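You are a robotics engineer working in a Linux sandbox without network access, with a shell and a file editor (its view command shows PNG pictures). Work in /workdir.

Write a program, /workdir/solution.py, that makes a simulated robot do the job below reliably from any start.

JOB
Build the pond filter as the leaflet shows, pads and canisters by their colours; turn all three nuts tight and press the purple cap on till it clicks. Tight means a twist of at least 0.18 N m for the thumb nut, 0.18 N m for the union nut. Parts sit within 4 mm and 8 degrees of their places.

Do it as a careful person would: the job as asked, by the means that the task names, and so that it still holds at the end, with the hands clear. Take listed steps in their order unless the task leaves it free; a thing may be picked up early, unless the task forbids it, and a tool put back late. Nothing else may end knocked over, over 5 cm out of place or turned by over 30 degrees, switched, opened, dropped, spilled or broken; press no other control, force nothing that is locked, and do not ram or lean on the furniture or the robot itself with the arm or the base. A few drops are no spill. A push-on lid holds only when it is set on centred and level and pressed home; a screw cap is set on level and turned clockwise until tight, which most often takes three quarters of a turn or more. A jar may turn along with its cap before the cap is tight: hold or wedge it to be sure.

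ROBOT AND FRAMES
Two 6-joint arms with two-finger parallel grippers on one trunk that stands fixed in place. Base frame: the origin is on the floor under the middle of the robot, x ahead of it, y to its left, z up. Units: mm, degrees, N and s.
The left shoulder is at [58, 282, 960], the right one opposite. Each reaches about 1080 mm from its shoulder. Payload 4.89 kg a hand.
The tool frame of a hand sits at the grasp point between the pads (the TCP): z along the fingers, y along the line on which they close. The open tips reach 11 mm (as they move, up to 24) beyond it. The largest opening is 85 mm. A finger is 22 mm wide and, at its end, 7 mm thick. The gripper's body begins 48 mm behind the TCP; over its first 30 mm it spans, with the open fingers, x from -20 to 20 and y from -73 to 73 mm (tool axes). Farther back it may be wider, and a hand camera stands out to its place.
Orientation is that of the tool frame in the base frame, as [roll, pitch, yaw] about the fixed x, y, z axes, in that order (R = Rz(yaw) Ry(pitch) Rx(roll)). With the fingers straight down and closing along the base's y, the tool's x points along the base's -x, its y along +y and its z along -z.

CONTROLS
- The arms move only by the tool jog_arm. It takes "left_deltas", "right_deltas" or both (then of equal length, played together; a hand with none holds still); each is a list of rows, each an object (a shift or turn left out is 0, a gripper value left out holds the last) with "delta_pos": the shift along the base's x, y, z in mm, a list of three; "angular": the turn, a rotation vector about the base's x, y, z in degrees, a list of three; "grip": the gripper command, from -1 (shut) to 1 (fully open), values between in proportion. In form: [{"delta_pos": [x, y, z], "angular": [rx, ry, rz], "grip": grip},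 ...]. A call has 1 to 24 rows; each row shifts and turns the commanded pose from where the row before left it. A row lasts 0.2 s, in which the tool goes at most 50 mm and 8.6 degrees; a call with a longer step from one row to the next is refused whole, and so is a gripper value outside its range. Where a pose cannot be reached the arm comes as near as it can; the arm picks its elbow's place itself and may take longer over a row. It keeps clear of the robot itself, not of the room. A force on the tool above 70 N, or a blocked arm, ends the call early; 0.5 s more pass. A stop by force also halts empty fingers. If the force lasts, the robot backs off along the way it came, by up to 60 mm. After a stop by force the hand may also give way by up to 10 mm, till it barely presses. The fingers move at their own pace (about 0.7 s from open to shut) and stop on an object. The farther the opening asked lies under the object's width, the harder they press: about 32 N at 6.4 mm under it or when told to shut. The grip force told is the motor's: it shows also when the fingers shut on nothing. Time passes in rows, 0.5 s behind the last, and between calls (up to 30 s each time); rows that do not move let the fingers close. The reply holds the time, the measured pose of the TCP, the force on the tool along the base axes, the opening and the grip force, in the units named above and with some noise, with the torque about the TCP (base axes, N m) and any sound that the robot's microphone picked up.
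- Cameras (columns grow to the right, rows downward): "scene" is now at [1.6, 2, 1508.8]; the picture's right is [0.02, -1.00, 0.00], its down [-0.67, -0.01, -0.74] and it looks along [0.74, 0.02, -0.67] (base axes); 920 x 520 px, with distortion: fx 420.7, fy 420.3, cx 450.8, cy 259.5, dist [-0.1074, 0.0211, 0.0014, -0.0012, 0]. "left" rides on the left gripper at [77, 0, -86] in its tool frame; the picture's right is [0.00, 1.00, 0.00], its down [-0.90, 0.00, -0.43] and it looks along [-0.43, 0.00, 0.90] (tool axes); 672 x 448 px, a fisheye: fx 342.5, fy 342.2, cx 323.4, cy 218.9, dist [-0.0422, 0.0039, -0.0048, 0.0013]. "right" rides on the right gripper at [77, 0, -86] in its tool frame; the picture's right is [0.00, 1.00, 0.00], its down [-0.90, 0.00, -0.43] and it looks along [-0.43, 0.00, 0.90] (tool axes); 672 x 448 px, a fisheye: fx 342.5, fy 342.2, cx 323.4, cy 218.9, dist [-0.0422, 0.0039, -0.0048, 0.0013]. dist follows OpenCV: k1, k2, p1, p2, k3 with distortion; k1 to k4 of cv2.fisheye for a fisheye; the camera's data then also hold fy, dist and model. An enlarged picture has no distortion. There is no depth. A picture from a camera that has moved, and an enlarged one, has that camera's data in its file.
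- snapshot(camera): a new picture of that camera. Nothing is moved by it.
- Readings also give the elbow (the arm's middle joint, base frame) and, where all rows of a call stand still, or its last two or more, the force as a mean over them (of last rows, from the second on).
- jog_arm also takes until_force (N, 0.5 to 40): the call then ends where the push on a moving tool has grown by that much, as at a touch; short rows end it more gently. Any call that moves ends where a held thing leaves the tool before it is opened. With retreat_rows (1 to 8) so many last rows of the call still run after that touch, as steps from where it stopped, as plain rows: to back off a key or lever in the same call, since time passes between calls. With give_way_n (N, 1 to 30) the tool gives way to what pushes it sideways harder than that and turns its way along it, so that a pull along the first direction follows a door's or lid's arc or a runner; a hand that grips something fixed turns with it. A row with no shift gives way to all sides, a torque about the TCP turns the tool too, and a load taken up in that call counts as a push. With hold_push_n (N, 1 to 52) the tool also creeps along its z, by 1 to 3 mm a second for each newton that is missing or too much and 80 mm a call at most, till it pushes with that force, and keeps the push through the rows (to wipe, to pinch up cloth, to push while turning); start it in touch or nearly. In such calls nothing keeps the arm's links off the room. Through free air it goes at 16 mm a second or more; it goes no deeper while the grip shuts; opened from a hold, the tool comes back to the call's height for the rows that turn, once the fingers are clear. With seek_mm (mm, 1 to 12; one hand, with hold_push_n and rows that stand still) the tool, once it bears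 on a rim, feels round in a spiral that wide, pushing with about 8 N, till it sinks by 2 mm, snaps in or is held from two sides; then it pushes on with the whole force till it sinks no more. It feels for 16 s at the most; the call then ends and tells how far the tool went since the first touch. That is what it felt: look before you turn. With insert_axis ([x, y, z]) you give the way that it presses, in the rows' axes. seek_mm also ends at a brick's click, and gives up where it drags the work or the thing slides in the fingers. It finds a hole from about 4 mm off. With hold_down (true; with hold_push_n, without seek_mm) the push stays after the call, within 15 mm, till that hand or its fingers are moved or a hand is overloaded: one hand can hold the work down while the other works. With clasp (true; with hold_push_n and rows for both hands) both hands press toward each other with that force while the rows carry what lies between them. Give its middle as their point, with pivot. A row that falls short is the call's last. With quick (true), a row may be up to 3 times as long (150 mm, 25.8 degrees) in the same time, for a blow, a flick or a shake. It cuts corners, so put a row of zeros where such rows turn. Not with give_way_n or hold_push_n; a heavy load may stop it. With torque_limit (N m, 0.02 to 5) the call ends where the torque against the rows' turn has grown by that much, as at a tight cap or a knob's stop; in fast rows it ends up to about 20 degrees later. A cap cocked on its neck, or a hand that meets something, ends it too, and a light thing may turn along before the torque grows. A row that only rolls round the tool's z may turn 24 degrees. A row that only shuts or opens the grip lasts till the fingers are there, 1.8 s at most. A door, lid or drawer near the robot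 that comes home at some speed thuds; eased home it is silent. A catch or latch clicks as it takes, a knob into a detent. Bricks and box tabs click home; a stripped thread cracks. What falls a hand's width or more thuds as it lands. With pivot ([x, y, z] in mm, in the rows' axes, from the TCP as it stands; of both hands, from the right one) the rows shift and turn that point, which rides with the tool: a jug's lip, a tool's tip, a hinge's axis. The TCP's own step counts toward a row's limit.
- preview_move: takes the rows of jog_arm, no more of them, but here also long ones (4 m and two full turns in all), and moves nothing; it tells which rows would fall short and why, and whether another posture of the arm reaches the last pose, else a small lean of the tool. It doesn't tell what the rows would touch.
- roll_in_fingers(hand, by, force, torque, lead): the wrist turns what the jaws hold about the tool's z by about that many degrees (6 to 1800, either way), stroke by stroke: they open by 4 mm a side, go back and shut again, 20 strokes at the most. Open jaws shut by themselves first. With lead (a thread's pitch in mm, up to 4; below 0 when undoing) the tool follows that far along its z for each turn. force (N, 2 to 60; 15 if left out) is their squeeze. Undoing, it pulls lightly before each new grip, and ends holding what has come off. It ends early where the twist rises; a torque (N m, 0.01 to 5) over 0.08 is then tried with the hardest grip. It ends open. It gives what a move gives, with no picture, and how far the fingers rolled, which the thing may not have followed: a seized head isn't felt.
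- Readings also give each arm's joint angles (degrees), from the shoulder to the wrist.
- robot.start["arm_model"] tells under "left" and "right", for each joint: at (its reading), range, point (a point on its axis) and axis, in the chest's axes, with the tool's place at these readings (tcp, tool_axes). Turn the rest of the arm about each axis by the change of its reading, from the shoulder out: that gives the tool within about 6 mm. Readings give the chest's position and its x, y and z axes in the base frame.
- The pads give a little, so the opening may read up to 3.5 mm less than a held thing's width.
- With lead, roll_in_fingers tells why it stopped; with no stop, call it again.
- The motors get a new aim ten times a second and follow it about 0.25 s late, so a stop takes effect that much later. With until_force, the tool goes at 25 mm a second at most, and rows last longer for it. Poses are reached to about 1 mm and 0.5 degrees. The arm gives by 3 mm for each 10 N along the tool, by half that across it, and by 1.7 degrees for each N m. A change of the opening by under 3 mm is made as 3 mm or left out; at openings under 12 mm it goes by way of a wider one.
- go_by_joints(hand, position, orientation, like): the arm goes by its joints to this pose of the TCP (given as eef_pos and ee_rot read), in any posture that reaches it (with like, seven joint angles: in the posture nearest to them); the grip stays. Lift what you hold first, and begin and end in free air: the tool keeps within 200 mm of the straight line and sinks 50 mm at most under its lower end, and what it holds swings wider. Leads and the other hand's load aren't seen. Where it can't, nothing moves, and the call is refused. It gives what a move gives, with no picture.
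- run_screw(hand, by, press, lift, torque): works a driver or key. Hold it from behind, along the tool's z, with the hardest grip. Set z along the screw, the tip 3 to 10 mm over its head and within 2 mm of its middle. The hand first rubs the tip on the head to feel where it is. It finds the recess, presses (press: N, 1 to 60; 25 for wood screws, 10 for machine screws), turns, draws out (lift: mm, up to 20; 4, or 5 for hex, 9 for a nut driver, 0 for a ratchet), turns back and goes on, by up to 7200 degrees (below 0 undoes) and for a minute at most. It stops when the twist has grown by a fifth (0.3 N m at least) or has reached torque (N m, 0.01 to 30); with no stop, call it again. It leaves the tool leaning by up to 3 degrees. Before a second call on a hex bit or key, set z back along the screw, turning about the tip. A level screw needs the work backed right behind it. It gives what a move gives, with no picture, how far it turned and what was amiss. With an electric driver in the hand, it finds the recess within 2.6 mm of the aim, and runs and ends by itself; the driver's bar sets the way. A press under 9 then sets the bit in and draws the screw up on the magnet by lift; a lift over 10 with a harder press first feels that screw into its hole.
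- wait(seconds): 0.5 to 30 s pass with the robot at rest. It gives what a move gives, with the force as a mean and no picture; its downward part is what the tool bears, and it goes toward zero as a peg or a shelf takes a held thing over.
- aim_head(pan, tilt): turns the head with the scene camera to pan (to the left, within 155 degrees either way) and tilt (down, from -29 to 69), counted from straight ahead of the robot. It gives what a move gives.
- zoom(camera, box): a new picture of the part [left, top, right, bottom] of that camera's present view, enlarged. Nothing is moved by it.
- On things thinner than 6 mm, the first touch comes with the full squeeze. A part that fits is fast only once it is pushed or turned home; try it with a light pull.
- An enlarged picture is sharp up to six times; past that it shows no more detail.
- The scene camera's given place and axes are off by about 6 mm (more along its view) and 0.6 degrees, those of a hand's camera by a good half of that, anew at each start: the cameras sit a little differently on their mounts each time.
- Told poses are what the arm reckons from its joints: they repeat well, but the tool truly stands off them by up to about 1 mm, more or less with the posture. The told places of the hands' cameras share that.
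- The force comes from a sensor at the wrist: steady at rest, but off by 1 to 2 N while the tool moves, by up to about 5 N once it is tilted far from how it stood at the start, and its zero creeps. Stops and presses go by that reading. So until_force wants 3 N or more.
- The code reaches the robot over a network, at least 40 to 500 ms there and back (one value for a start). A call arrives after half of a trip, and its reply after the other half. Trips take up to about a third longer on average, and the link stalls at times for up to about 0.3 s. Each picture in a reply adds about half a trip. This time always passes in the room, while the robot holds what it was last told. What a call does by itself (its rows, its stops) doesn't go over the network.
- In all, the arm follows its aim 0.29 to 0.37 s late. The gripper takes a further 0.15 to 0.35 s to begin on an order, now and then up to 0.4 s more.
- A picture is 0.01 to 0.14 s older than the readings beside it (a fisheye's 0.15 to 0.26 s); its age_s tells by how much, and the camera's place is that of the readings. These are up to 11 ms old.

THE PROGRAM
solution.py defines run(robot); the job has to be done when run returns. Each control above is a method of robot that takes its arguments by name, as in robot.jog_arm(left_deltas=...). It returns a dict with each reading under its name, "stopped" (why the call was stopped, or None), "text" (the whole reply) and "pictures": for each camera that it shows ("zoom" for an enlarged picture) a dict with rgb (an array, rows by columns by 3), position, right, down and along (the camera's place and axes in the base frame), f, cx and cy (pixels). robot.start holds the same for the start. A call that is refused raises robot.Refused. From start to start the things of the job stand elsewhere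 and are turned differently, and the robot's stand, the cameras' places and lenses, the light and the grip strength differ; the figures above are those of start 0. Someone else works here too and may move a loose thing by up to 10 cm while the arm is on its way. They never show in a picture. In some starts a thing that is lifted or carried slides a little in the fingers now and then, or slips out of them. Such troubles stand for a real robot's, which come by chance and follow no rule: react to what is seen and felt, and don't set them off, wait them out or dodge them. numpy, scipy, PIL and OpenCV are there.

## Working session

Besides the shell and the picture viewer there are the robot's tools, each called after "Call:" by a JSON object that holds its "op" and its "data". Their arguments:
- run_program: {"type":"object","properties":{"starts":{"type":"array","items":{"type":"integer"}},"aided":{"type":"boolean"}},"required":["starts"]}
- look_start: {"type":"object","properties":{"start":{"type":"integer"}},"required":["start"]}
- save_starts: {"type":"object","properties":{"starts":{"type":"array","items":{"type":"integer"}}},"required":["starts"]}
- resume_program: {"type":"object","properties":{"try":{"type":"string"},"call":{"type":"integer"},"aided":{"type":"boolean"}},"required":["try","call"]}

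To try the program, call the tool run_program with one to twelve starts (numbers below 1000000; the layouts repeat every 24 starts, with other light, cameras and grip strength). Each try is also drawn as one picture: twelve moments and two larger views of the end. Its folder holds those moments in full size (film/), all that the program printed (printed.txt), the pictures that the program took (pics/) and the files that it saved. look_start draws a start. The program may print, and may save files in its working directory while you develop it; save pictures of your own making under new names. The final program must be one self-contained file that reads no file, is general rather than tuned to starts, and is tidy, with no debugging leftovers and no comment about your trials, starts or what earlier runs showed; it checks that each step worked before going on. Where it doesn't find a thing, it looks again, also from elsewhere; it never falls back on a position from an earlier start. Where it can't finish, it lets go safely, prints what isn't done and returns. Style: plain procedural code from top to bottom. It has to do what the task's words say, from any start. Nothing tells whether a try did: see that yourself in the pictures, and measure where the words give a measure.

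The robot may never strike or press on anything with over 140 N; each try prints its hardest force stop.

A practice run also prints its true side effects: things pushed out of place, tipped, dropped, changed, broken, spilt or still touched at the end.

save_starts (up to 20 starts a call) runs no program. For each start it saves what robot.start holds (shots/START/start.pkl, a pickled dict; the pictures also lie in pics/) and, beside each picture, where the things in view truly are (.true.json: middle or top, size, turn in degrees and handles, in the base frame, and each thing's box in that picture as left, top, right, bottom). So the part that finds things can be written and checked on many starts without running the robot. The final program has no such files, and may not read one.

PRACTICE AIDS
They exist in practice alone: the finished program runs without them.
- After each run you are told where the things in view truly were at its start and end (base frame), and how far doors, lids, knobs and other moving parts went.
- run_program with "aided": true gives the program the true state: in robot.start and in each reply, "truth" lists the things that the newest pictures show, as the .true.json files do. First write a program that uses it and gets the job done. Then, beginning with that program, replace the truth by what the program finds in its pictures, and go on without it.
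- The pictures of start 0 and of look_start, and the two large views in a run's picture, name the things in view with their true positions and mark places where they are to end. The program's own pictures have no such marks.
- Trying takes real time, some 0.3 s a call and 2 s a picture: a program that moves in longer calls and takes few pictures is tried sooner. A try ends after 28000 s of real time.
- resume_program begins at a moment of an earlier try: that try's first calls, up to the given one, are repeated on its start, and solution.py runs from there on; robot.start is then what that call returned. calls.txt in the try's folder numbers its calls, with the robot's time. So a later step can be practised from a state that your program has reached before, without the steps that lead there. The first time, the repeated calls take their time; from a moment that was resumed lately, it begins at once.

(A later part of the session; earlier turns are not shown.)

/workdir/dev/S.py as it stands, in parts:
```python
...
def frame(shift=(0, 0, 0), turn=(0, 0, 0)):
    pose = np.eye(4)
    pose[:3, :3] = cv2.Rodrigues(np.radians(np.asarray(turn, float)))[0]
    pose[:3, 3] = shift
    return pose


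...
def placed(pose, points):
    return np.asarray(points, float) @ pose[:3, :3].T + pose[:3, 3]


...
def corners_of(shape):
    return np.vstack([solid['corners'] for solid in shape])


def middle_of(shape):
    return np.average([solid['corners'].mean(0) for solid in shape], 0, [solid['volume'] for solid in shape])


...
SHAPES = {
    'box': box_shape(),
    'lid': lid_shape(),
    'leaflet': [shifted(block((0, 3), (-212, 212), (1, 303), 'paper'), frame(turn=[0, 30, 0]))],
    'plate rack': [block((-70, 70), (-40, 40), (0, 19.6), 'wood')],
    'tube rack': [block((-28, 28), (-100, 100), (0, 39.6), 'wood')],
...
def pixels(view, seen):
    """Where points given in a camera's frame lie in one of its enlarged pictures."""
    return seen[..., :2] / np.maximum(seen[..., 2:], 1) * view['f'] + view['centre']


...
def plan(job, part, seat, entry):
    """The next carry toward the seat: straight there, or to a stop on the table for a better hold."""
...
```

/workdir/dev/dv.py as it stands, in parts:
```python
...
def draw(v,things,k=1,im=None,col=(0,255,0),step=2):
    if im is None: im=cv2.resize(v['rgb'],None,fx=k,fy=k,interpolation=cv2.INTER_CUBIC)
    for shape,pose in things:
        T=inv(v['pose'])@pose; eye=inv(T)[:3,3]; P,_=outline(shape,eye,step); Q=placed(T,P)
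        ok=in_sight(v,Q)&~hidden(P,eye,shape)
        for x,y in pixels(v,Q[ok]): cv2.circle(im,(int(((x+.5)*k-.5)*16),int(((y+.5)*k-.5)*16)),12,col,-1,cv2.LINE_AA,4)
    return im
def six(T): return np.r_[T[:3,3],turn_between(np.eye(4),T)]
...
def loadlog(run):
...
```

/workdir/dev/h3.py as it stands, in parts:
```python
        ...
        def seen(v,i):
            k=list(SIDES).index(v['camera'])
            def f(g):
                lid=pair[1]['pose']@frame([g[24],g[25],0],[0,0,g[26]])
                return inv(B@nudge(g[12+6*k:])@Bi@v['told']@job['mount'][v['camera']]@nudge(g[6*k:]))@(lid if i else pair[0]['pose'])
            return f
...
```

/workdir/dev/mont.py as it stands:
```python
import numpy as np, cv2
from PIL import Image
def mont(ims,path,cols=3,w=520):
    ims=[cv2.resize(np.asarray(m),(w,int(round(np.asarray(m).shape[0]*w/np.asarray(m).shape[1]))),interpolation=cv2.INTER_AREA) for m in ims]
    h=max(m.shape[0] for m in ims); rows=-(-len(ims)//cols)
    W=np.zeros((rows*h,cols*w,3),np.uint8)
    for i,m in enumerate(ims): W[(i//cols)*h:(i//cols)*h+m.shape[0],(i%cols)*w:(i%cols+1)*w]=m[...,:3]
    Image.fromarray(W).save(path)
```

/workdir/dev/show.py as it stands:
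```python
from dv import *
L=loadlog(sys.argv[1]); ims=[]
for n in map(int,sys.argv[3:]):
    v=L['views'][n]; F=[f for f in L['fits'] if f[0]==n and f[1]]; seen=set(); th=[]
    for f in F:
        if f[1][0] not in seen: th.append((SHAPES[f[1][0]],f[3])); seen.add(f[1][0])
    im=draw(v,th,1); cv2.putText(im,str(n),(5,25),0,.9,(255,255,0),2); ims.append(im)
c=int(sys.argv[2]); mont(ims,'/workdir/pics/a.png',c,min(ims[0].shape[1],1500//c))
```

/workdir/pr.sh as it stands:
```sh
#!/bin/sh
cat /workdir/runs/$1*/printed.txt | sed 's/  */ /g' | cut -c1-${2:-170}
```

```bash
cd /workdir && OPENBLAS_NUM_THREADS=1 python dev/show.py 021_start3 3 65 66 68 71 76 77
```

```text
(no output)
```

View /workdir/pics/a.png

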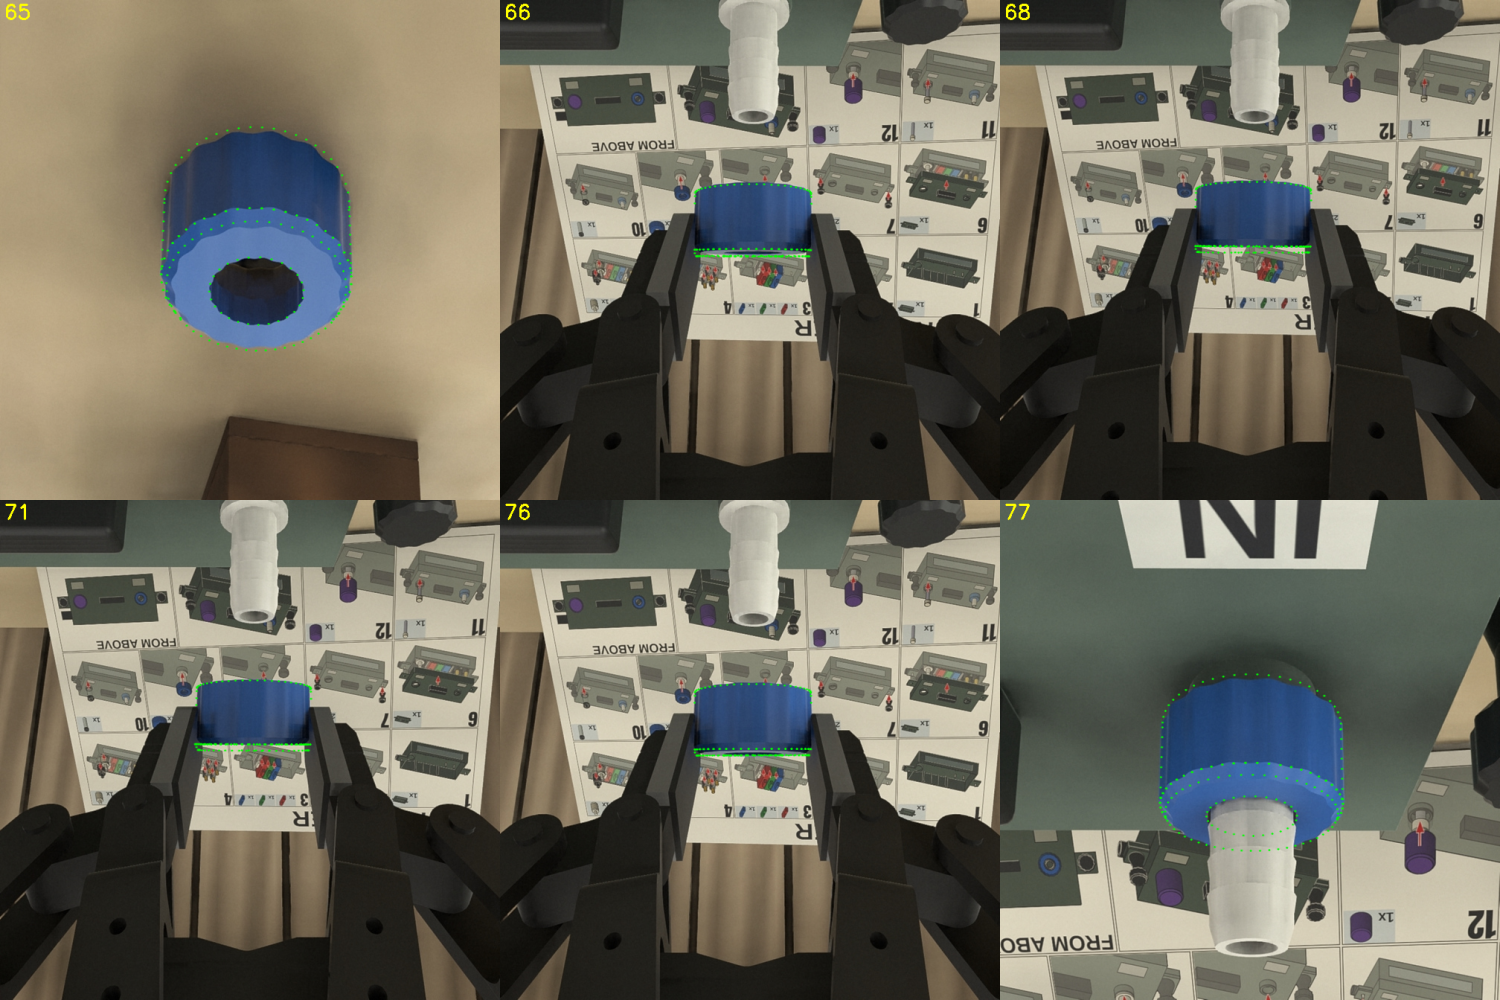

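Call:
{"op": "run_program", "data": {"starts": [1,2,4,5], "aided": true}}

```text
start 1: the program ran to its end; ended at 1126 s after 443 calls; force stops 0; side effects: none; picture: runs/022_start1/film.png
truly, at the start (base frame, mm): filter brush middle [675.0, 288.0, 781.0], turned 34.0 degrees; filter brush middle [696.0, 529.0, 781.0], turned 156.0 degrees; filter brush middle [809.0, 544.0, 781.0], turned 131.0 degrees; filter brush middle [714.0, 412.0, 781.0], turned 45.0 degrees; slotted plate middle [958.0, 518.0, 787.0], turned -106.0 degrees; slotted plate middle [945.0, 472.0, 787.0], turned -106.0 degrees; coarse foam pad middle [908.0, 353.0, 781.0], turned -102.0 degrees; medium foam pad middle [791.0, 298.0, 781.0], turned -92.0 degrees; fine foam pad middle [929.0, 408.0, 781.0], turned 92.0 degrees; zeolite canister middle [730.0, -166.0, 781.0], turned -83.0 degrees; carbon canister middle [666.0, -283.0, 781.0], turned 160.0 degrees; filter lid middle [715.0, 63.0, 769.0], turned -92.0 degrees; quartz sleeve middle [759.0, -257.0, 792.0], turned -106.0 degrees; ultraviolet lamp middle [897.0, -185.0, 796.0], turned -73.0 degrees; hose tail middle [916.0, -250.0, 794.0], turned -73.0 degrees; thumb nut middle [782.0, -195.0, 753.0], turned -84.0 degrees
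truly, at the end (base frame, mm): filter brush middle [920.0, 201.0, 787.0], turned 94.0 degrees; filter brush middle [861.0, 201.0, 787.0], turned 50.0 degrees; filter brush middle [920.0, 165.0, 787.0], turned 27.0 degrees; filter brush middle [861.0, 165.0, 787.0], turned -46.0 degrees; slotted plate middle [891.0, 41.0, 787.0], turned -90.0 degrees; slotted plate middle [891.0, 141.0, 787.0], turned -90.0 degrees; coarse foam pad middle [890.0, 121.0, 787.0], turned 90.0 degrees; medium foam pad middle [890.0, 91.0, 787.0], turned -90.0 degrees; fine foam pad middle [891.0, 61.0, 787.0], turned 89.0 degrees; zeolite canister middle [852.0, 9.0, 787.0], turned 10.0 degrees; carbon canister middle [928.0, 8.0, 787.0], turned -169.0 degrees; filter lid middle [890.0, 100.0, 835.0], turned -90.0 degrees; quartz sleeve middle [890.0, 8.0, 809.0], turned -75.0 degrees; ultraviolet lamp middle [891.0, 7.0, 826.0], turned -45.0 degrees; hose tail middle [891.0, 183.0, 865.0], turned -91.0 degrees; thumb nut middle [889.0, -41.0, 834.0], turned -148.0 degrees

start 2: the program ran to its end; ended at 998 s after 402 calls; force stops 0; side effects: none; picture: runs/022_start2/film.png
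truly, at the start (base frame, mm): filter brush middle [746.0, 443.0, 781.0], turned -161.0 degrees; filter brush middle [719.0, 377.0, 781.0], turned 26.0 degrees; filter brush middle [748.0, 521.0, 781.0], turned -109.0 degrees; filter brush middle [906.0, 362.0, 781.0], turned -175.0 degrees; slotted plate middle [963.0, 485.0, 787.0], turned -91.0 degrees; slotted plate middle [962.0, 437.0, 787.0], turned -91.0 degrees; coarse foam pad middle [808.0, 301.0, 781.0], turned -81.0 degrees; medium foam pad middle [915.0, 244.0, 781.0], turned 84.0 degrees; fine foam pad middle [1021.0, 343.0, 781.0], turned -54.0 degrees; zeolite canister middle [667.0, -115.0, 781.0], turned -88.0 degrees; carbon canister middle [716.0, -253.0, 781.0], turned 2.0 degrees; filter lid middle [712.0, 83.0, 769.0], turned -88.0 degrees; quartz sleeve middle [836.0, -454.0, 792.0], turned 175.0 degrees; ultraviolet lamp middle [952.0, -248.0, 796.0], turned -109.0 degrees; hose tail middle [929.0, -312.0, 794.0], turned -109.0 degrees; thumb nut middle [909.0, -400.0, 753.0], turned 75.0 degrees
truly, at the end (base frame, mm): filter brush middle [920.0, 151.0, 787.0], turned 95.0 degrees; filter brush middle [860.0, 151.0, 787.0], turned -79.0 degrees; filter brush middle [920.0, 114.0, 787.0], turned -110.0 degrees; filter brush middle [860.0, 115.0, 787.0], turned 110.0 degrees; slotted plate middle [891.0, -9.0, 787.0], turned -90.0 degrees; slotted plate middle [891.0, 91.0, 787.0], turned -90.0 degrees; coarse foam pad middle [891.0, 70.0, 787.0], turned -90.0 degrees; medium foam pad middle [891.0, 41.0, 787.0], turned 90.0 degrees; fine foam pad middle [890.0, 12.0, 787.0], turned -90.0 degrees; zeolite canister middle [852.0, -42.0, 787.0], turned -88.0 degrees; carbon canister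 middle [928.0, -42.0, 787.0], turned 30.0 degrees; filter lid middle [891.0, 50.0, 835.0], turned -90.0 degrees; quartz sleeve middle [890.0, -43.0, 809.0], turned -138.0 degrees; ultraviolet lamp middle [891.0, -42.0, 826.0], turned -76.0 degrees; hose tail middle [891.0, 132.0, 865.0], turned -74.0 degrees; thumb nut middle [890.0, 191.0, 834.0], turned 81.0 degrees

start 4: the program ran to its end; ended at 1194 s after 418 calls; force stops 0; side effects: none; picture: runs/022_start4/film.png
truly, at the start (base frame, mm): filter brush middle [820.0, 407.0, 781.0], turned 109.0 degrees; filter brush middle [954.0, 672.0, 781.0], turned -25.0 degrees; filter brush middle [720.0, 502.0, 781.0], turned -16.0 degrees; filter brush middle [787.0, 317.0, 781.0], turned 155.0 degrees; slotted plate middle [855.0, 545.0, 787.0], turned -89.0 degrees; slotted plate middle [856.0, 497.0, 787.0], turned -89.0 degrees; coarse foam pad middle [898.0, 351.0, 781.0], turned -90.0 degrees; medium foam pad middle [921.0, 290.0, 781.0], turned -92.0 degrees; fine foam pad middle [932.0, 438.0, 781.0], turned -86.0 degrees; zeolite canister middle [711.0, -103.0, 781.0], turned 3.0 degrees; carbon canister middle [759.0, -285.0, 781.0], turned 116.0 degrees; filter lid middle [760.0, 101.0, 769.0], turned -87.0 degrees; quartz sleeve middle [702.0, -218.0, 792.0], turned 160.0 degrees; ultraviolet lamp middle [930.0, -197.0, 796.0], turned -95.0 degrees; hose tail middle [923.0, -265.0, 794.0], turned -95.0 degrees; thumb nut middle [768.0, -146.0, 753.0], turned 92.0 degrees
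truly, at the end (base frame, mm): filter brush middle [910.0, 164.0, 787.0], turned 20.0 degrees; filter brush middle [969.0, 200.0, 787.0], turned -31.0 degrees; filter brush middle [970.0, 165.0, 787.0], turned 81.0 degrees; slotted plate middle [940.0, 140.0, 787.0], turned -90.0 degrees; coarse foam pad middle [940.0, 119.0, 787.0], turned -90.0 degrees; medium foam pad middle [940.0, 91.0, 787.0], turned -90.0 degrees; fine foam pad middle [940.0, 62.0, 787.0], turned -90.0 degrees; zeolite canister middle [902.0, 7.0, 787.0], turned 17.0 degrees; carbon canister middle [977.0, 7.0, 787.0], turned 116.0 degrees; filter lid middle [939.0, 100.0, 835.0], turned -90.0 degrees; quartz sleeve middle [940.0, 8.0, 809.0], turned 162.0 degrees; hose tail middle [940.0, 183.0, 865.0], turned -82.0 degrees; thumb nut middle [939.0, 240.0, 834.0], turned 63.0 degrees; thumb nut middle [939.0, -42.0, 834.0], turned -119.0 degrees; lamp cap middle [939.0, 8.0, 861.0], turned -12.0 degrees; union nut middle [939.0, 183.0, 851.0], turned 146.0 degrees

start 5: the program ran to its end; ended at 742 s after 275 calls; force stops 0; side effects: none; picture: runs/022_start5/film.png
truly, at the start (base frame, mm): filter brush middle [676.0, 442.0, 781.0], turned 91.0 degrees; filter brush middle [750.0, 456.0, 781.0], turned 117.0 degrees; filter brush middle [1008.0, 204.0, 781.0], turned 63.0 degrees; filter brush middle [634.0, 267.0, 781.0], turned 168.0 degrees; slotted plate middle [909.0, 475.0, 787.0], turned -111.0 degrees; slotted plate middle [892.0, 430.0, 787.0], turned -111.0 degrees; coarse foam pad middle [733.0, 313.0, 781.0], turned -159.0 degrees; medium foam pad middle [873.0, 230.0, 781.0], turned -92.0 degrees; fine foam pad middle [957.0, 338.0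, 781.0], turned -103.0 degrees; zeolite canister middle [728.0, -326.0, 781.0], turned -57.0 degrees; carbon canister middle [650.0, -254.0, 781.0], turned 116.0 degrees; filter lid middle [714.0, 6.0, 769.0], turned -91.0 degrees; quartz sleeve middle [819.0, -283.0, 792.0], turned 150.0 degrees; ultraviolet lamp middle [917.0, -291.0, 796.0], turned -111.0 degrees; hose tail middle [892.0, -354.0, 794.0], turned -111.0 degrees; thumb nut middle [808.0, -445.0, 753.0], turned 135.0 degrees
truly, at the end (base frame, mm): filter brush middle [920.0, 100.0, 787.0], turned 0.0 degrees; filter brush middle [920.0, 65.0, 787.0], turned 117.0 degrees; filter brush middle [860.0, 100.0, 787.0], turned 138.0 degrees; filter brush middle [860.0, 65.0, 787.0], turned 93.0 degrees; slotted plate middle [891.0, -59.0, 787.0], turned -90.0 degrees; slotted plate middle [891.0, 40.0, 787.0], turned -90.0 degrees; coarse foam pad middle [891.0, 20.0, 787.0], turned -90.0 degrees; medium foam pad middle [891.0, -9.0, 787.0], turned -90.0 degrees; fine foam pad middle [891.0, -37.0, 787.0], turned 90.0 degrees; zeolite canister middle [852.0, -92.0, 787.0], turned -41.0 degrees; carbon canister middle [928.0, -92.0, 787.0], turned 131.0 degrees; filter lid middle [891.0, 0.0, 835.0], turned -90.0 degrees; quartz sleeve middle [819.0, -283.0, 792.0], turned 150.0 degrees; ultraviolet lamp middle [917.0, -291.0, 796.0], turned -111.0 degrees; hose tail middle [892.0, -354.0, 794.0], turned -111.0 degrees; thumb nut middle [890.0, -141.0, 834.0], turned 177.0 degrees
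```

```bash
cd /workdir; cat > sm.sh <<'E'
#!/bin/sh
for d in /workdir/runs/$1*; do echo "#### $(basename $d) $(grep '^==' $d/printed.txt | tail -1)"; sed 's/  */ /g' $d/printed.txt | grep -v '^ m \|take True\|lower True\|inspect True\|^ plan.*(\|^==.*True\|^ *$\|SURVEY scene [0-9]* 3 missing \[\]\|SURVEY scene 12 22 missing \[\]\|^ leaflet' | cut -c1-${2:-130} | head -${3:-30}; done
E
chmod +x sm.sh; ./sm.sh 022
```

```text
#### 022_start1 == cap (0, -92, 32.6) True  call 442  t=1121
calibrated 0.865 [889.9 100.4 739.9 -0. 0. 0.1] [-0.4 -0.3 -6.1 -0. 0.2 0.1] [-2.2 -3. -2.6 -0.1 0.3 -0.3]
 !! 171 stopped in row 5 (left hand): the held thing left the tool; the commanded pose is now the measured one []
 ~ 171 thud
 put False 0.0 call 171
 SURVEY scene 47 12 missing [] 9s lying ['white canister', 'thumb nut', 'thumb nut']
 TWIST 0.35 right 18 lean 10
 TWIST 0.38 left 22 lean 0
 take False union nut ('right', 0, -40) 85.2 0.0 call 353
 SURVEY scene 71 7 missing [] 5s lying []
 take False union nut ('right', 0, -40) 85.2 0.0 call 359
 TWIST 0.33 left 22 lean 0
 ~ 438 snap
The pond filter is built.
#### 022_start2 == cap (0, -92, 32.6) True  call 401  t=993
calibrated 0.908 [889.9 49.7 739.4 -0. 0. 0. ] [-2.3 0.5 5.1 0.1 0.1 -0.1] [-3.7 2.5 1.7 0.5 0. -0.4]
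 TWIST 0.35 right 22 lean 0
 TWIST 0.35 left 22 lean 0
 TWIST 0.40 left 22 lean 0
 ~ 397 snap
The pond filter is built.
#### 022_start4 == cap (0, -92, 32.6) True  call 417  t=1187
calibrated 0.880 [939.8 100.2 740.5 0. 0. -0. ] [ 2.6 1.3 -5.3 0.1 -0.3 0.2] [-0. 1.6 -0.8 -0. 0.1 0.1]
 TWIST 0.42 right 14 lean 25
 TWIST 0.43 left 22 lean 5
 TWIST 0.66 left 20 lean 15
 ~ 413 snap
The pond filter is built.
#### 022_start5 == thumb nut (0, 141, 71) False  call 275  t=630
calibrated 0.908 [890. -0.3 739.9 0. -0. 0. ] [-0.3 -1.1 5.5 0.1 -0.1 0.3] [ 0.8 1.5 2.5 -0. -0.2 -0.1]
 plan thumb nut [1045. -415. 752.] None 3.4s
 TWIST 0.40 right 22 lean 0
 plan thumb nut [1045. -415. 752.] None 3.1s
 SURVEY scene 56 9 missing [] 5s lying ['thumb nut']
 plan thumb nut [1044. -415. 752.] None 2.9s
 SURVEY scene 59 9 missing [] 7s lying ['thumb nut']
 plan thumb nut [1044. -415. 752.] None 3.1s
 SURVEY scene 62 9 missing [] 7s lying ['thumb nut']
 plan thumb nut [1044. -415. 752.] None 3.6s
 SURVEY scene 65 9 missing [] 6s lying ['thumb nut']
 plan thumb nut [1043. -415. 752.] None 3.0s
 SURVEY scene 68 9 missing [] 6s lying ['thumb nut']
 plan thumb nut [1043. -415. 752.] None 3.1s
 SURVEY scene 71 9 missing [] 6s lying ['thumb nut']
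 plan thumb nut [1044. -415. 752.] None 2.9s
 SURVEY scene 74 9 missing [] 6s lying ['thumb nut']
 plan thumb nut [1044. -415. 752.] None 3.3s
 SURVEY scene 77 9 missing [] 5s lying ['thumb nut']
 plan thumb nut [1044. -415. 752.] None 3.2s
 SURVEY scene 80 9 missing [] 6s lying ['thumb nut']
 plan thumb nut [1044. -415. 752.] None 2.8s
 SURVEY scene 83 9 missing [] 6s lying ['thumb nut']
 plan thumb nut [1043. -415. 752.] None 3.2s
 SURVEY scene 86 9 missing [] 6s lying ['thumb nut']
 plan thumb nut [1044. -415. 752.] None 2.8s
 SURVEY scene 89 9 missing [] 5s lying ['thumb nut']
== thumb nut (0, 141, 71) False call 275 t=630
Not done: thumb nut, hose tail, union nut, sleeve, lamp, cap
```

```bash
cd /workdir && ./pr.sh 022_start1 150 | grep -A32 'plan white' | head -44 | grep -v '^ m'; ./pr.sh 022_start1 150 | grep -A22 'plan union' | head -28; cat > dev/tr.py <<'E'
from dv import *
import glob
L=pickle.load(open(glob.glob(f'/workdir/runs/{sys.argv[1]}/log.pkl')[0],'rb'))
for n,c,k,hs,r in L['trace']:
    if int(sys.argv[2])<=n<=int(sys.argv[3]):
        h=hs[0].split('_')[0] if hs else None
        print(n,c,k if c!='zoom' else '',*([h,r['time'],r[h+'_eef_pos'],r[h+'_ft_force'],r[h+'_width'],r[h+'_grip_force'],(r['stopped'] or '')[:60],r.get('heard','')] if h else []))
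E
python dev/tr.py 022_start1 166 174; cat dev/g6.py; ls runs/022_start5/*.pkl | tail -20 | tr '\n' ' '
```

```text
 plan white canister [ 730. -165. 740.] ('4.8', ('left', 0, -5), True, [852.0, 8.0, 746.0]) 0.8s
 take True white canister ('left', 0, -5) 15.9 20.8 call 170
 !! 171 stopped in row 5 (left hand): the held thing left the tool; the commanded pose is now the measured one []
 ~ 171 thud
 put False 0.0 call 171
 SURVEY scene 47 12 missing [] 9s lying ['white canister', 'thumb nut', 'thumb nut']
 plan white canister [ 717. -178. 759.] ('15.7', ('right', 0, 50), True, [852.0, 8.0, 746.0]) 0.4s
 take True white canister ('right', 0, 50) 15.9 20.9 call 183
 lower True [0.7 0.4 1.1] [-0.4, -0.1, 4.4] False 15.9 call 188
 inspect True white canister [0.6 0.4 0.8] 0.1 TRUE[ 1. -0.4 0.1] y11 t0
== white canister (-38, -92, 6) True call 191 t=444
 plan lid [715. 64. 740.] ('4.8', ('left', 1, -10), True, [890.0, 100.0, 805.0]) 0.2s
 take True lid ('left', 1, -10) 15.9 20.9 call 200
 lower True [-0.3 0. 0.6] [-0.6, 0.5, -1.8] True 15.9 call 204
 inspect True lid [-0. -0.3 0.5] 0.0 TRUE[ 0.1 -0.4 0.7] y-90 t0
== lid (0, 0, 65.4) True call 207 t=482
 plan thumb nut [ 666. -400. 752.] ('31.9', ('right', 0, -85), False, [666.0, -31.0, 752.0]) 3.4s
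 plan thumb nut [ 785. -218. 752.] ('31.4', ('right', 0, -45), True, [890.0, -41.0, 817.0]) 0.3s
 take True thumb nut ('right', 0, -45) 27.9 21.0 call 216
 lower True [-0.1 0.6 -0.3] [1.1, 1.9, 0.1] True 27.9 call 221
 inspect True thumb nut [-0.3 0.4 -0.3] 0.4 TRUE[-0. -1.4 -0.4] y-134 t0
 plan union nut [1025. -253. 740.] ('15.9', ('right', 0, -40), True, [890.0, 183.0, 846.0]) 0.3s
 m 69 union nut [ 1.1 -0.8 -0.2 -0. 0. 0. ] 0.67 
 m 69 union nut [ 1.1 -0.8 -0.2 -0. 0. 0. ] 0.67 
 take False union nut ('right', 0, -40) 85.2 0.0 call 353
 plan union nut [1026. -254. 740.] ('15.9', ('right', 0, -40), True, [890.0, 183.0, 846.0]) 0.5s
 m 70 union nut [ 0. 0. -0. 0. -0. 0.] 0.00 
 m 70 union nut [ 0. 0. 0. -0. 0. 0.] 0.00 
 SURVEY scene 71 7 missing [] 5s lying []
 take False union nut ('right', 0, -40) 85.2 0.0 call 359
 plan union nut [1075. -216. 740.] ('18.8', ('right', 0, -45), True, [890.0, 183.0, 846.0]) 0.4s
 m 74 union nut [ 1.4 -0.8 -0.2 -0. 0. 0. ] 0.61 
 m 74 union nut [ 1.4 -0.8 -0.2 -0. 0. 0. ] 0.61 
 take True union nut ('right', 0, -45) 36.0 20.9 call 365
 m 75 union nut [-0. 0. -0.1 -0.1 4.9 0.1] 0.77 
 m 75 union nut [ 0. 0. -0.1 -0. 5.3 0. ] 0.75 
 lower True [-0.9 1.1 0.9] [-2.4, 0.8, 1.2] True 36.0 call 369
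 m 76 union nut [ 0. 1.1 0.4 -0. -0. -0. ] 0.70 
 m 76 union nut [ 0.8 0. -0.3 0.1 -0.4 -0. ] 0.70 
 inspect True union nut [0. 1. 0.4] 0.2 
 TWIST 0.33 left 22 lean 0
 m 77 union nut [ 0.1 0.9 0. 0. -0.1 -0. ] 0.76 
 m 77 union nut [ 0. -0.1 0.1 0.1 -0.2 0. ] 0.77 
 inspect True union nut [0.1 0.9 0. ] 0.1 
== union nut (0, 83, 36.3) True call 394 t=1020
 plan sleeve [ 760. -256. 740.] ('13.8', ('right', 0, -20), True, [890.0, 8.0, 759.0]) 0.6s
 m 78 sleeve [ 0.6 -0.3 -0. -0. -0. 0. ] 0.86 TRUE[-1.5 -0.8 0.2] y-106 t0
 m 78 sleeve [ 0.6 -0.3 -0. -0. -0. -0. ] 0.86 TRUE[-1.5 -0.8 0.2] y-106 t0
 take True sleeve ('right', 0, -20) 30.0 21.0 call 401
166 zoom 
167 jog_arm {} left 388.8 [728.6, -164.9, 853.1] [-0.2, 0.4, -0.2] 30.0 0.1  
168 jog_arm {'until_force': 6} left 390.6 [728.3, -166.1, 827.7] [-0.1, 0.8, -0.2] 30.0 0.1  
169 jog_arm {} left 392.1 [728.3, -166.1, 827.7] [-0.1, 0.5, -0.3] 15.9 20.7  
170 jog_arm {} left 393.5 [728.4, -166.2, 867.5] [-0.1, 0.7, -1.0] 15.9 20.8  
171 jog_arm {} left 395.2 [780.4, -92.2, 927.2] [0.1, 0.4, -0.1] 0.0 17.0 stopped in row 5 (left hand): the held thing left the tool;  thud
172 jog_arm {} left 397.4 [780.4, -92.4, 987.3] [-0.2, 0.5, -0.6] 8.1 0.1  
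173 jog_arm {} left 399.8 [780.4, -92.4, 987.2] [0.0, 0.5, -0.6] 84.9 0.0  
174 jog_arm {} left 404.8 [479.6, 638.7, 1080.2] [-0.1, 0.1, -0.1] 84.9 0.1  
from dv import *
import os
for s in [int(a) for a in sys.argv[1:]]:
    f=f'dev/things{s}.pkl'
    if not os.path.exists(f):
        V,tr,C=load7(s); th=[]; survey(V[:3],C['box'][2,3],th,KIT); pickle.dump(th,open(f,'wb'))
    th=pickle.load(open(f,'rb')); job=dict(things=th); job['box']=known(job,'box')[0]; job['table']=job['box']['pose'][2,3]; job['used']=np.array([t['pose'][:2,3] for t in th])
    o=[];t0=time.time()
    for st in STEPS:
        seat=known(job,st['on'])[0]['pose']@frame(st['at']); r=''
        for _ in range(4):
            moves=[(plan(job,p,raised(seat,st['drop']),st['entry']),p) for p in known(job,st['kind']) if not p['seated']]
            if not moves: r+=' missing'; break
            m,p=min(moves,key=lambda pair: pair[0]['cost'] if pair[0] else np.inf)
            if not m: r+=' NONE %s %s'%([k for k in holds(job,p,p['pose'],PICK_GAP,LIFT)][:30],[k for k in holds(job,p,raised(seat,st['drop']),RELEASE_GAP,st['entry']+25)][:30]); p['pose']=seat; p['seated']=True; break
            r+=' %s%d/%d:%.0f'%(m['way'][0][0],m['way'][1],m['way'][2],m['cost']); p['pose']=m['goal']
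            if m['final']: p['pose']=seat; p['seated']=True; break
        o.append(st['kind']+r)
    print(s,'%.0fs'%(time.time()-t0),' | '.join(o))
runs/022_start5/job109.pkl runs/022_start5/job122.pkl runs/022_start5/job135.pkl runs/022_start5/job148.pkl runs/022_start5/job162.pkl runs/022_start5/job175.pkl runs/022_start5/job188.pkl runs/022_start5/job238.pkl runs/022_start5/job275.pkl runs/022_start5/job30.pkl runs/022_start5/job43.pkl runs/022_start5/job56.pkl runs/022_start5/job69.pkl runs/022_start5/job82.pkl runs/022_start5/job96.pkl runs/022_start5/log.pkl 
```

```bash
cd /workdir && cat > dev/h5.py <<'E'
from dv import *
import glob,collections
D=collections.defaultdict(list)
for d in sum((glob.glob(f'/workdir/runs/{a}*/log.pkl') for a in sys.argv[1:]),[]):
    L=pickle.load(open(d,'rb')); seen=set()
    for n,kind,p0,p1,spread,axes,reach,share in L['fits']:
        if n in seen or not kind or n<12 or share<.3: continue
        seen.add(n); ph='hold' if axes is not None else 'loc' if spread[5]>3 else 'insp'
        A=axes if axes is not None else frame(placed(p0,middle_of(SHAPES[kind[0]])))
        D[kind[0].split()[-1] if 'nut' not in kind[0] else kind[0],ph].append(np.r_[six(inv(A)@p1@inv(p0)@A),share])
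np.set_printoptions(precision=1)
for k in sorted(D):
    a=np.array(D[k])
    print(*k,len(a),'share %.2f min %.2f'%(a[:,6].mean(),a[:,6].min()),*( [a[:,:6].mean(0),a[:,:6].std(0)] if k[1]=='hold' else ['z %.1f'%a[:,2].mean()] if k[1]=='insp' else []))
E
python dev/h5.py 022 021_start3 | sed 's/  */ /g'
```

```text
brush hold 20 share 0.81 min 0.68 [ 0.1 -0. 0.2 0.2 0. -0. ] [0.3 0.1 0.2 0.3 0.5 0.1]
brush insp 20 share 0.78 min 0.74 z -0.0
brush loc 20 share 0.82 min 0.76
canister hold 10 share 0.86 min 0.83 [-0.2 -0. 0. 0. 0.2 -0. ] [0.2 0. 0.3 0.2 0.2 0.1]
canister insp 10 share 0.80 min 0.78 z 0.3
canister loc 11 share 0.74 min 0.66
cap hold 4 share 0.68 min 0.61 [-1. 0. 1.8 -0.1 0.3 0. ] [0.2 0.1 0.2 0.1 0.9 0. ]
cap insp 8 share 0.80 min 0.75 z -0.9
cap loc 4 share 0.70 min 0.68
lamp hold 4 share 0.90 min 0.86 [ 0.4 -0. 0.1 0.2 -0.1 -0.1] [0.6 0.1 0.2 0.2 0.1 0.1]
lamp insp 4 share 0.93 min 0.87 z 0.0
lamp loc 4 share 0.95 min 0.93
lid hold 5 share 0.84 min 0.78 [ 0.1 -0.1 0.1 -0.1 0.1 -0.1] [0.4 0.1 0.3 0.3 0.3 0.1]
lid insp 5 share 0.83 min 0.72 z 0.5
lid loc 5 share 0.86 min 0.78
pad hold 15 share 0.91 min 0.83 [ 0.1 -0. 0.5 -0. -0. -0.1] [0.4 0. 0.4 0.2 0.4 0.1]
pad insp 15 share 0.94 min 0.90 z 0.1
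pad loc 15 share 0.92 min 0.88
plate hold 10 share 0.96 min 0.93 [-0.1 -0. -0.3 0.2 0.7 -0. ] [0.4 0.1 0.2 0.4 0.4 0.1]
plate insp 10 share 0.91 min 0.85 z 0.3
plate loc 10 share 0.78 min 0.68
sleeve hold 4 share 0.91 min 0.86 [ 0.2 -0. -0. 0.1 0.4 -0.1] [0.2 0. 0.3 0.1 0.3 0. ]
sleeve insp 4 share 0.91 min 0.88 z -0.1
sleeve loc 4 share 0.91 min 0.86
tail hold 4 share 0.77 min 0.72 [ 0.1 0. 0. -0. -0. 0. ] [0.3 0. 0.3 0.1 0.4 0.1]
tail insp 4 share 0.76 min 0.73 z 0.2
tail loc 4 share 0.68 min 0.66
thumb nut hold 13 share 0.78 min 0.69 [-0.2 -0. 0.4 0.1 -0.1 0. ] [0.4 0.1 0.3 0.2 0.8 0.2]
thumb nut insp 18 share 0.66 min 0.52 z -0.3
thumb nut loc 13 share 0.69 min 0.57
union nut hold 10 share 0.78 min 0.72 [-0. 0. -0. -0. 1.5 0. ] [0.3 0. 0.3 0.1 1.5 0.1]
union nut insp 8 share 0.76 min 0.70 z -0.2
union nut loc 6 share 0.71 min 0.61
```

```bash
cd /workdir && cat > dev/h6.py <<'E'
from dv import *
import glob
ims=[]
for kind in sys.argv[2:]:
    L=loadlog(sys.argv[1]); seen=set(); k=0
    for n,kd,p0,p1,spread,axes,reach,share in L['fits']:
        if n in seen or kd!=[kind] or k>=3: continue
        seen.add(n); k+=1; v=L['views'][n]; v=dict(v,rgb=np.uint8(255*(v['rgb']/255)**(.55 if kind in('thumb nut','brush') else 1)))
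        q=pixels(v,placed(inv(v['pose'])@p1,corners_of(SHAPES[kind]))); c=(q.min(0)+q.max(0))/2; r=np.ptp(q,axis=0).max()*.55; s=235/r
        M=np.array([[s,0,235-s*c[0]],[0,s,235-s*c[1]]]); w=dict(v,rgb=cv2.warpAffine(v['rgb'],M,(470,470),flags=cv2.INTER_CUBIC),f=v['f']*s,centre=v['centre']*s+M[:,2])
        ims.append(draw(w,[(SHAPES[kind],p1)],1,step=2.5))
mont(ims,'/workdir/pics/a.png',3,470)
E
OPENBLAS_NUM_THREADS=1 python dev/h6.py 022_start2 'thumb nut' 'hose tail' cap
```

```text
(no output)
```

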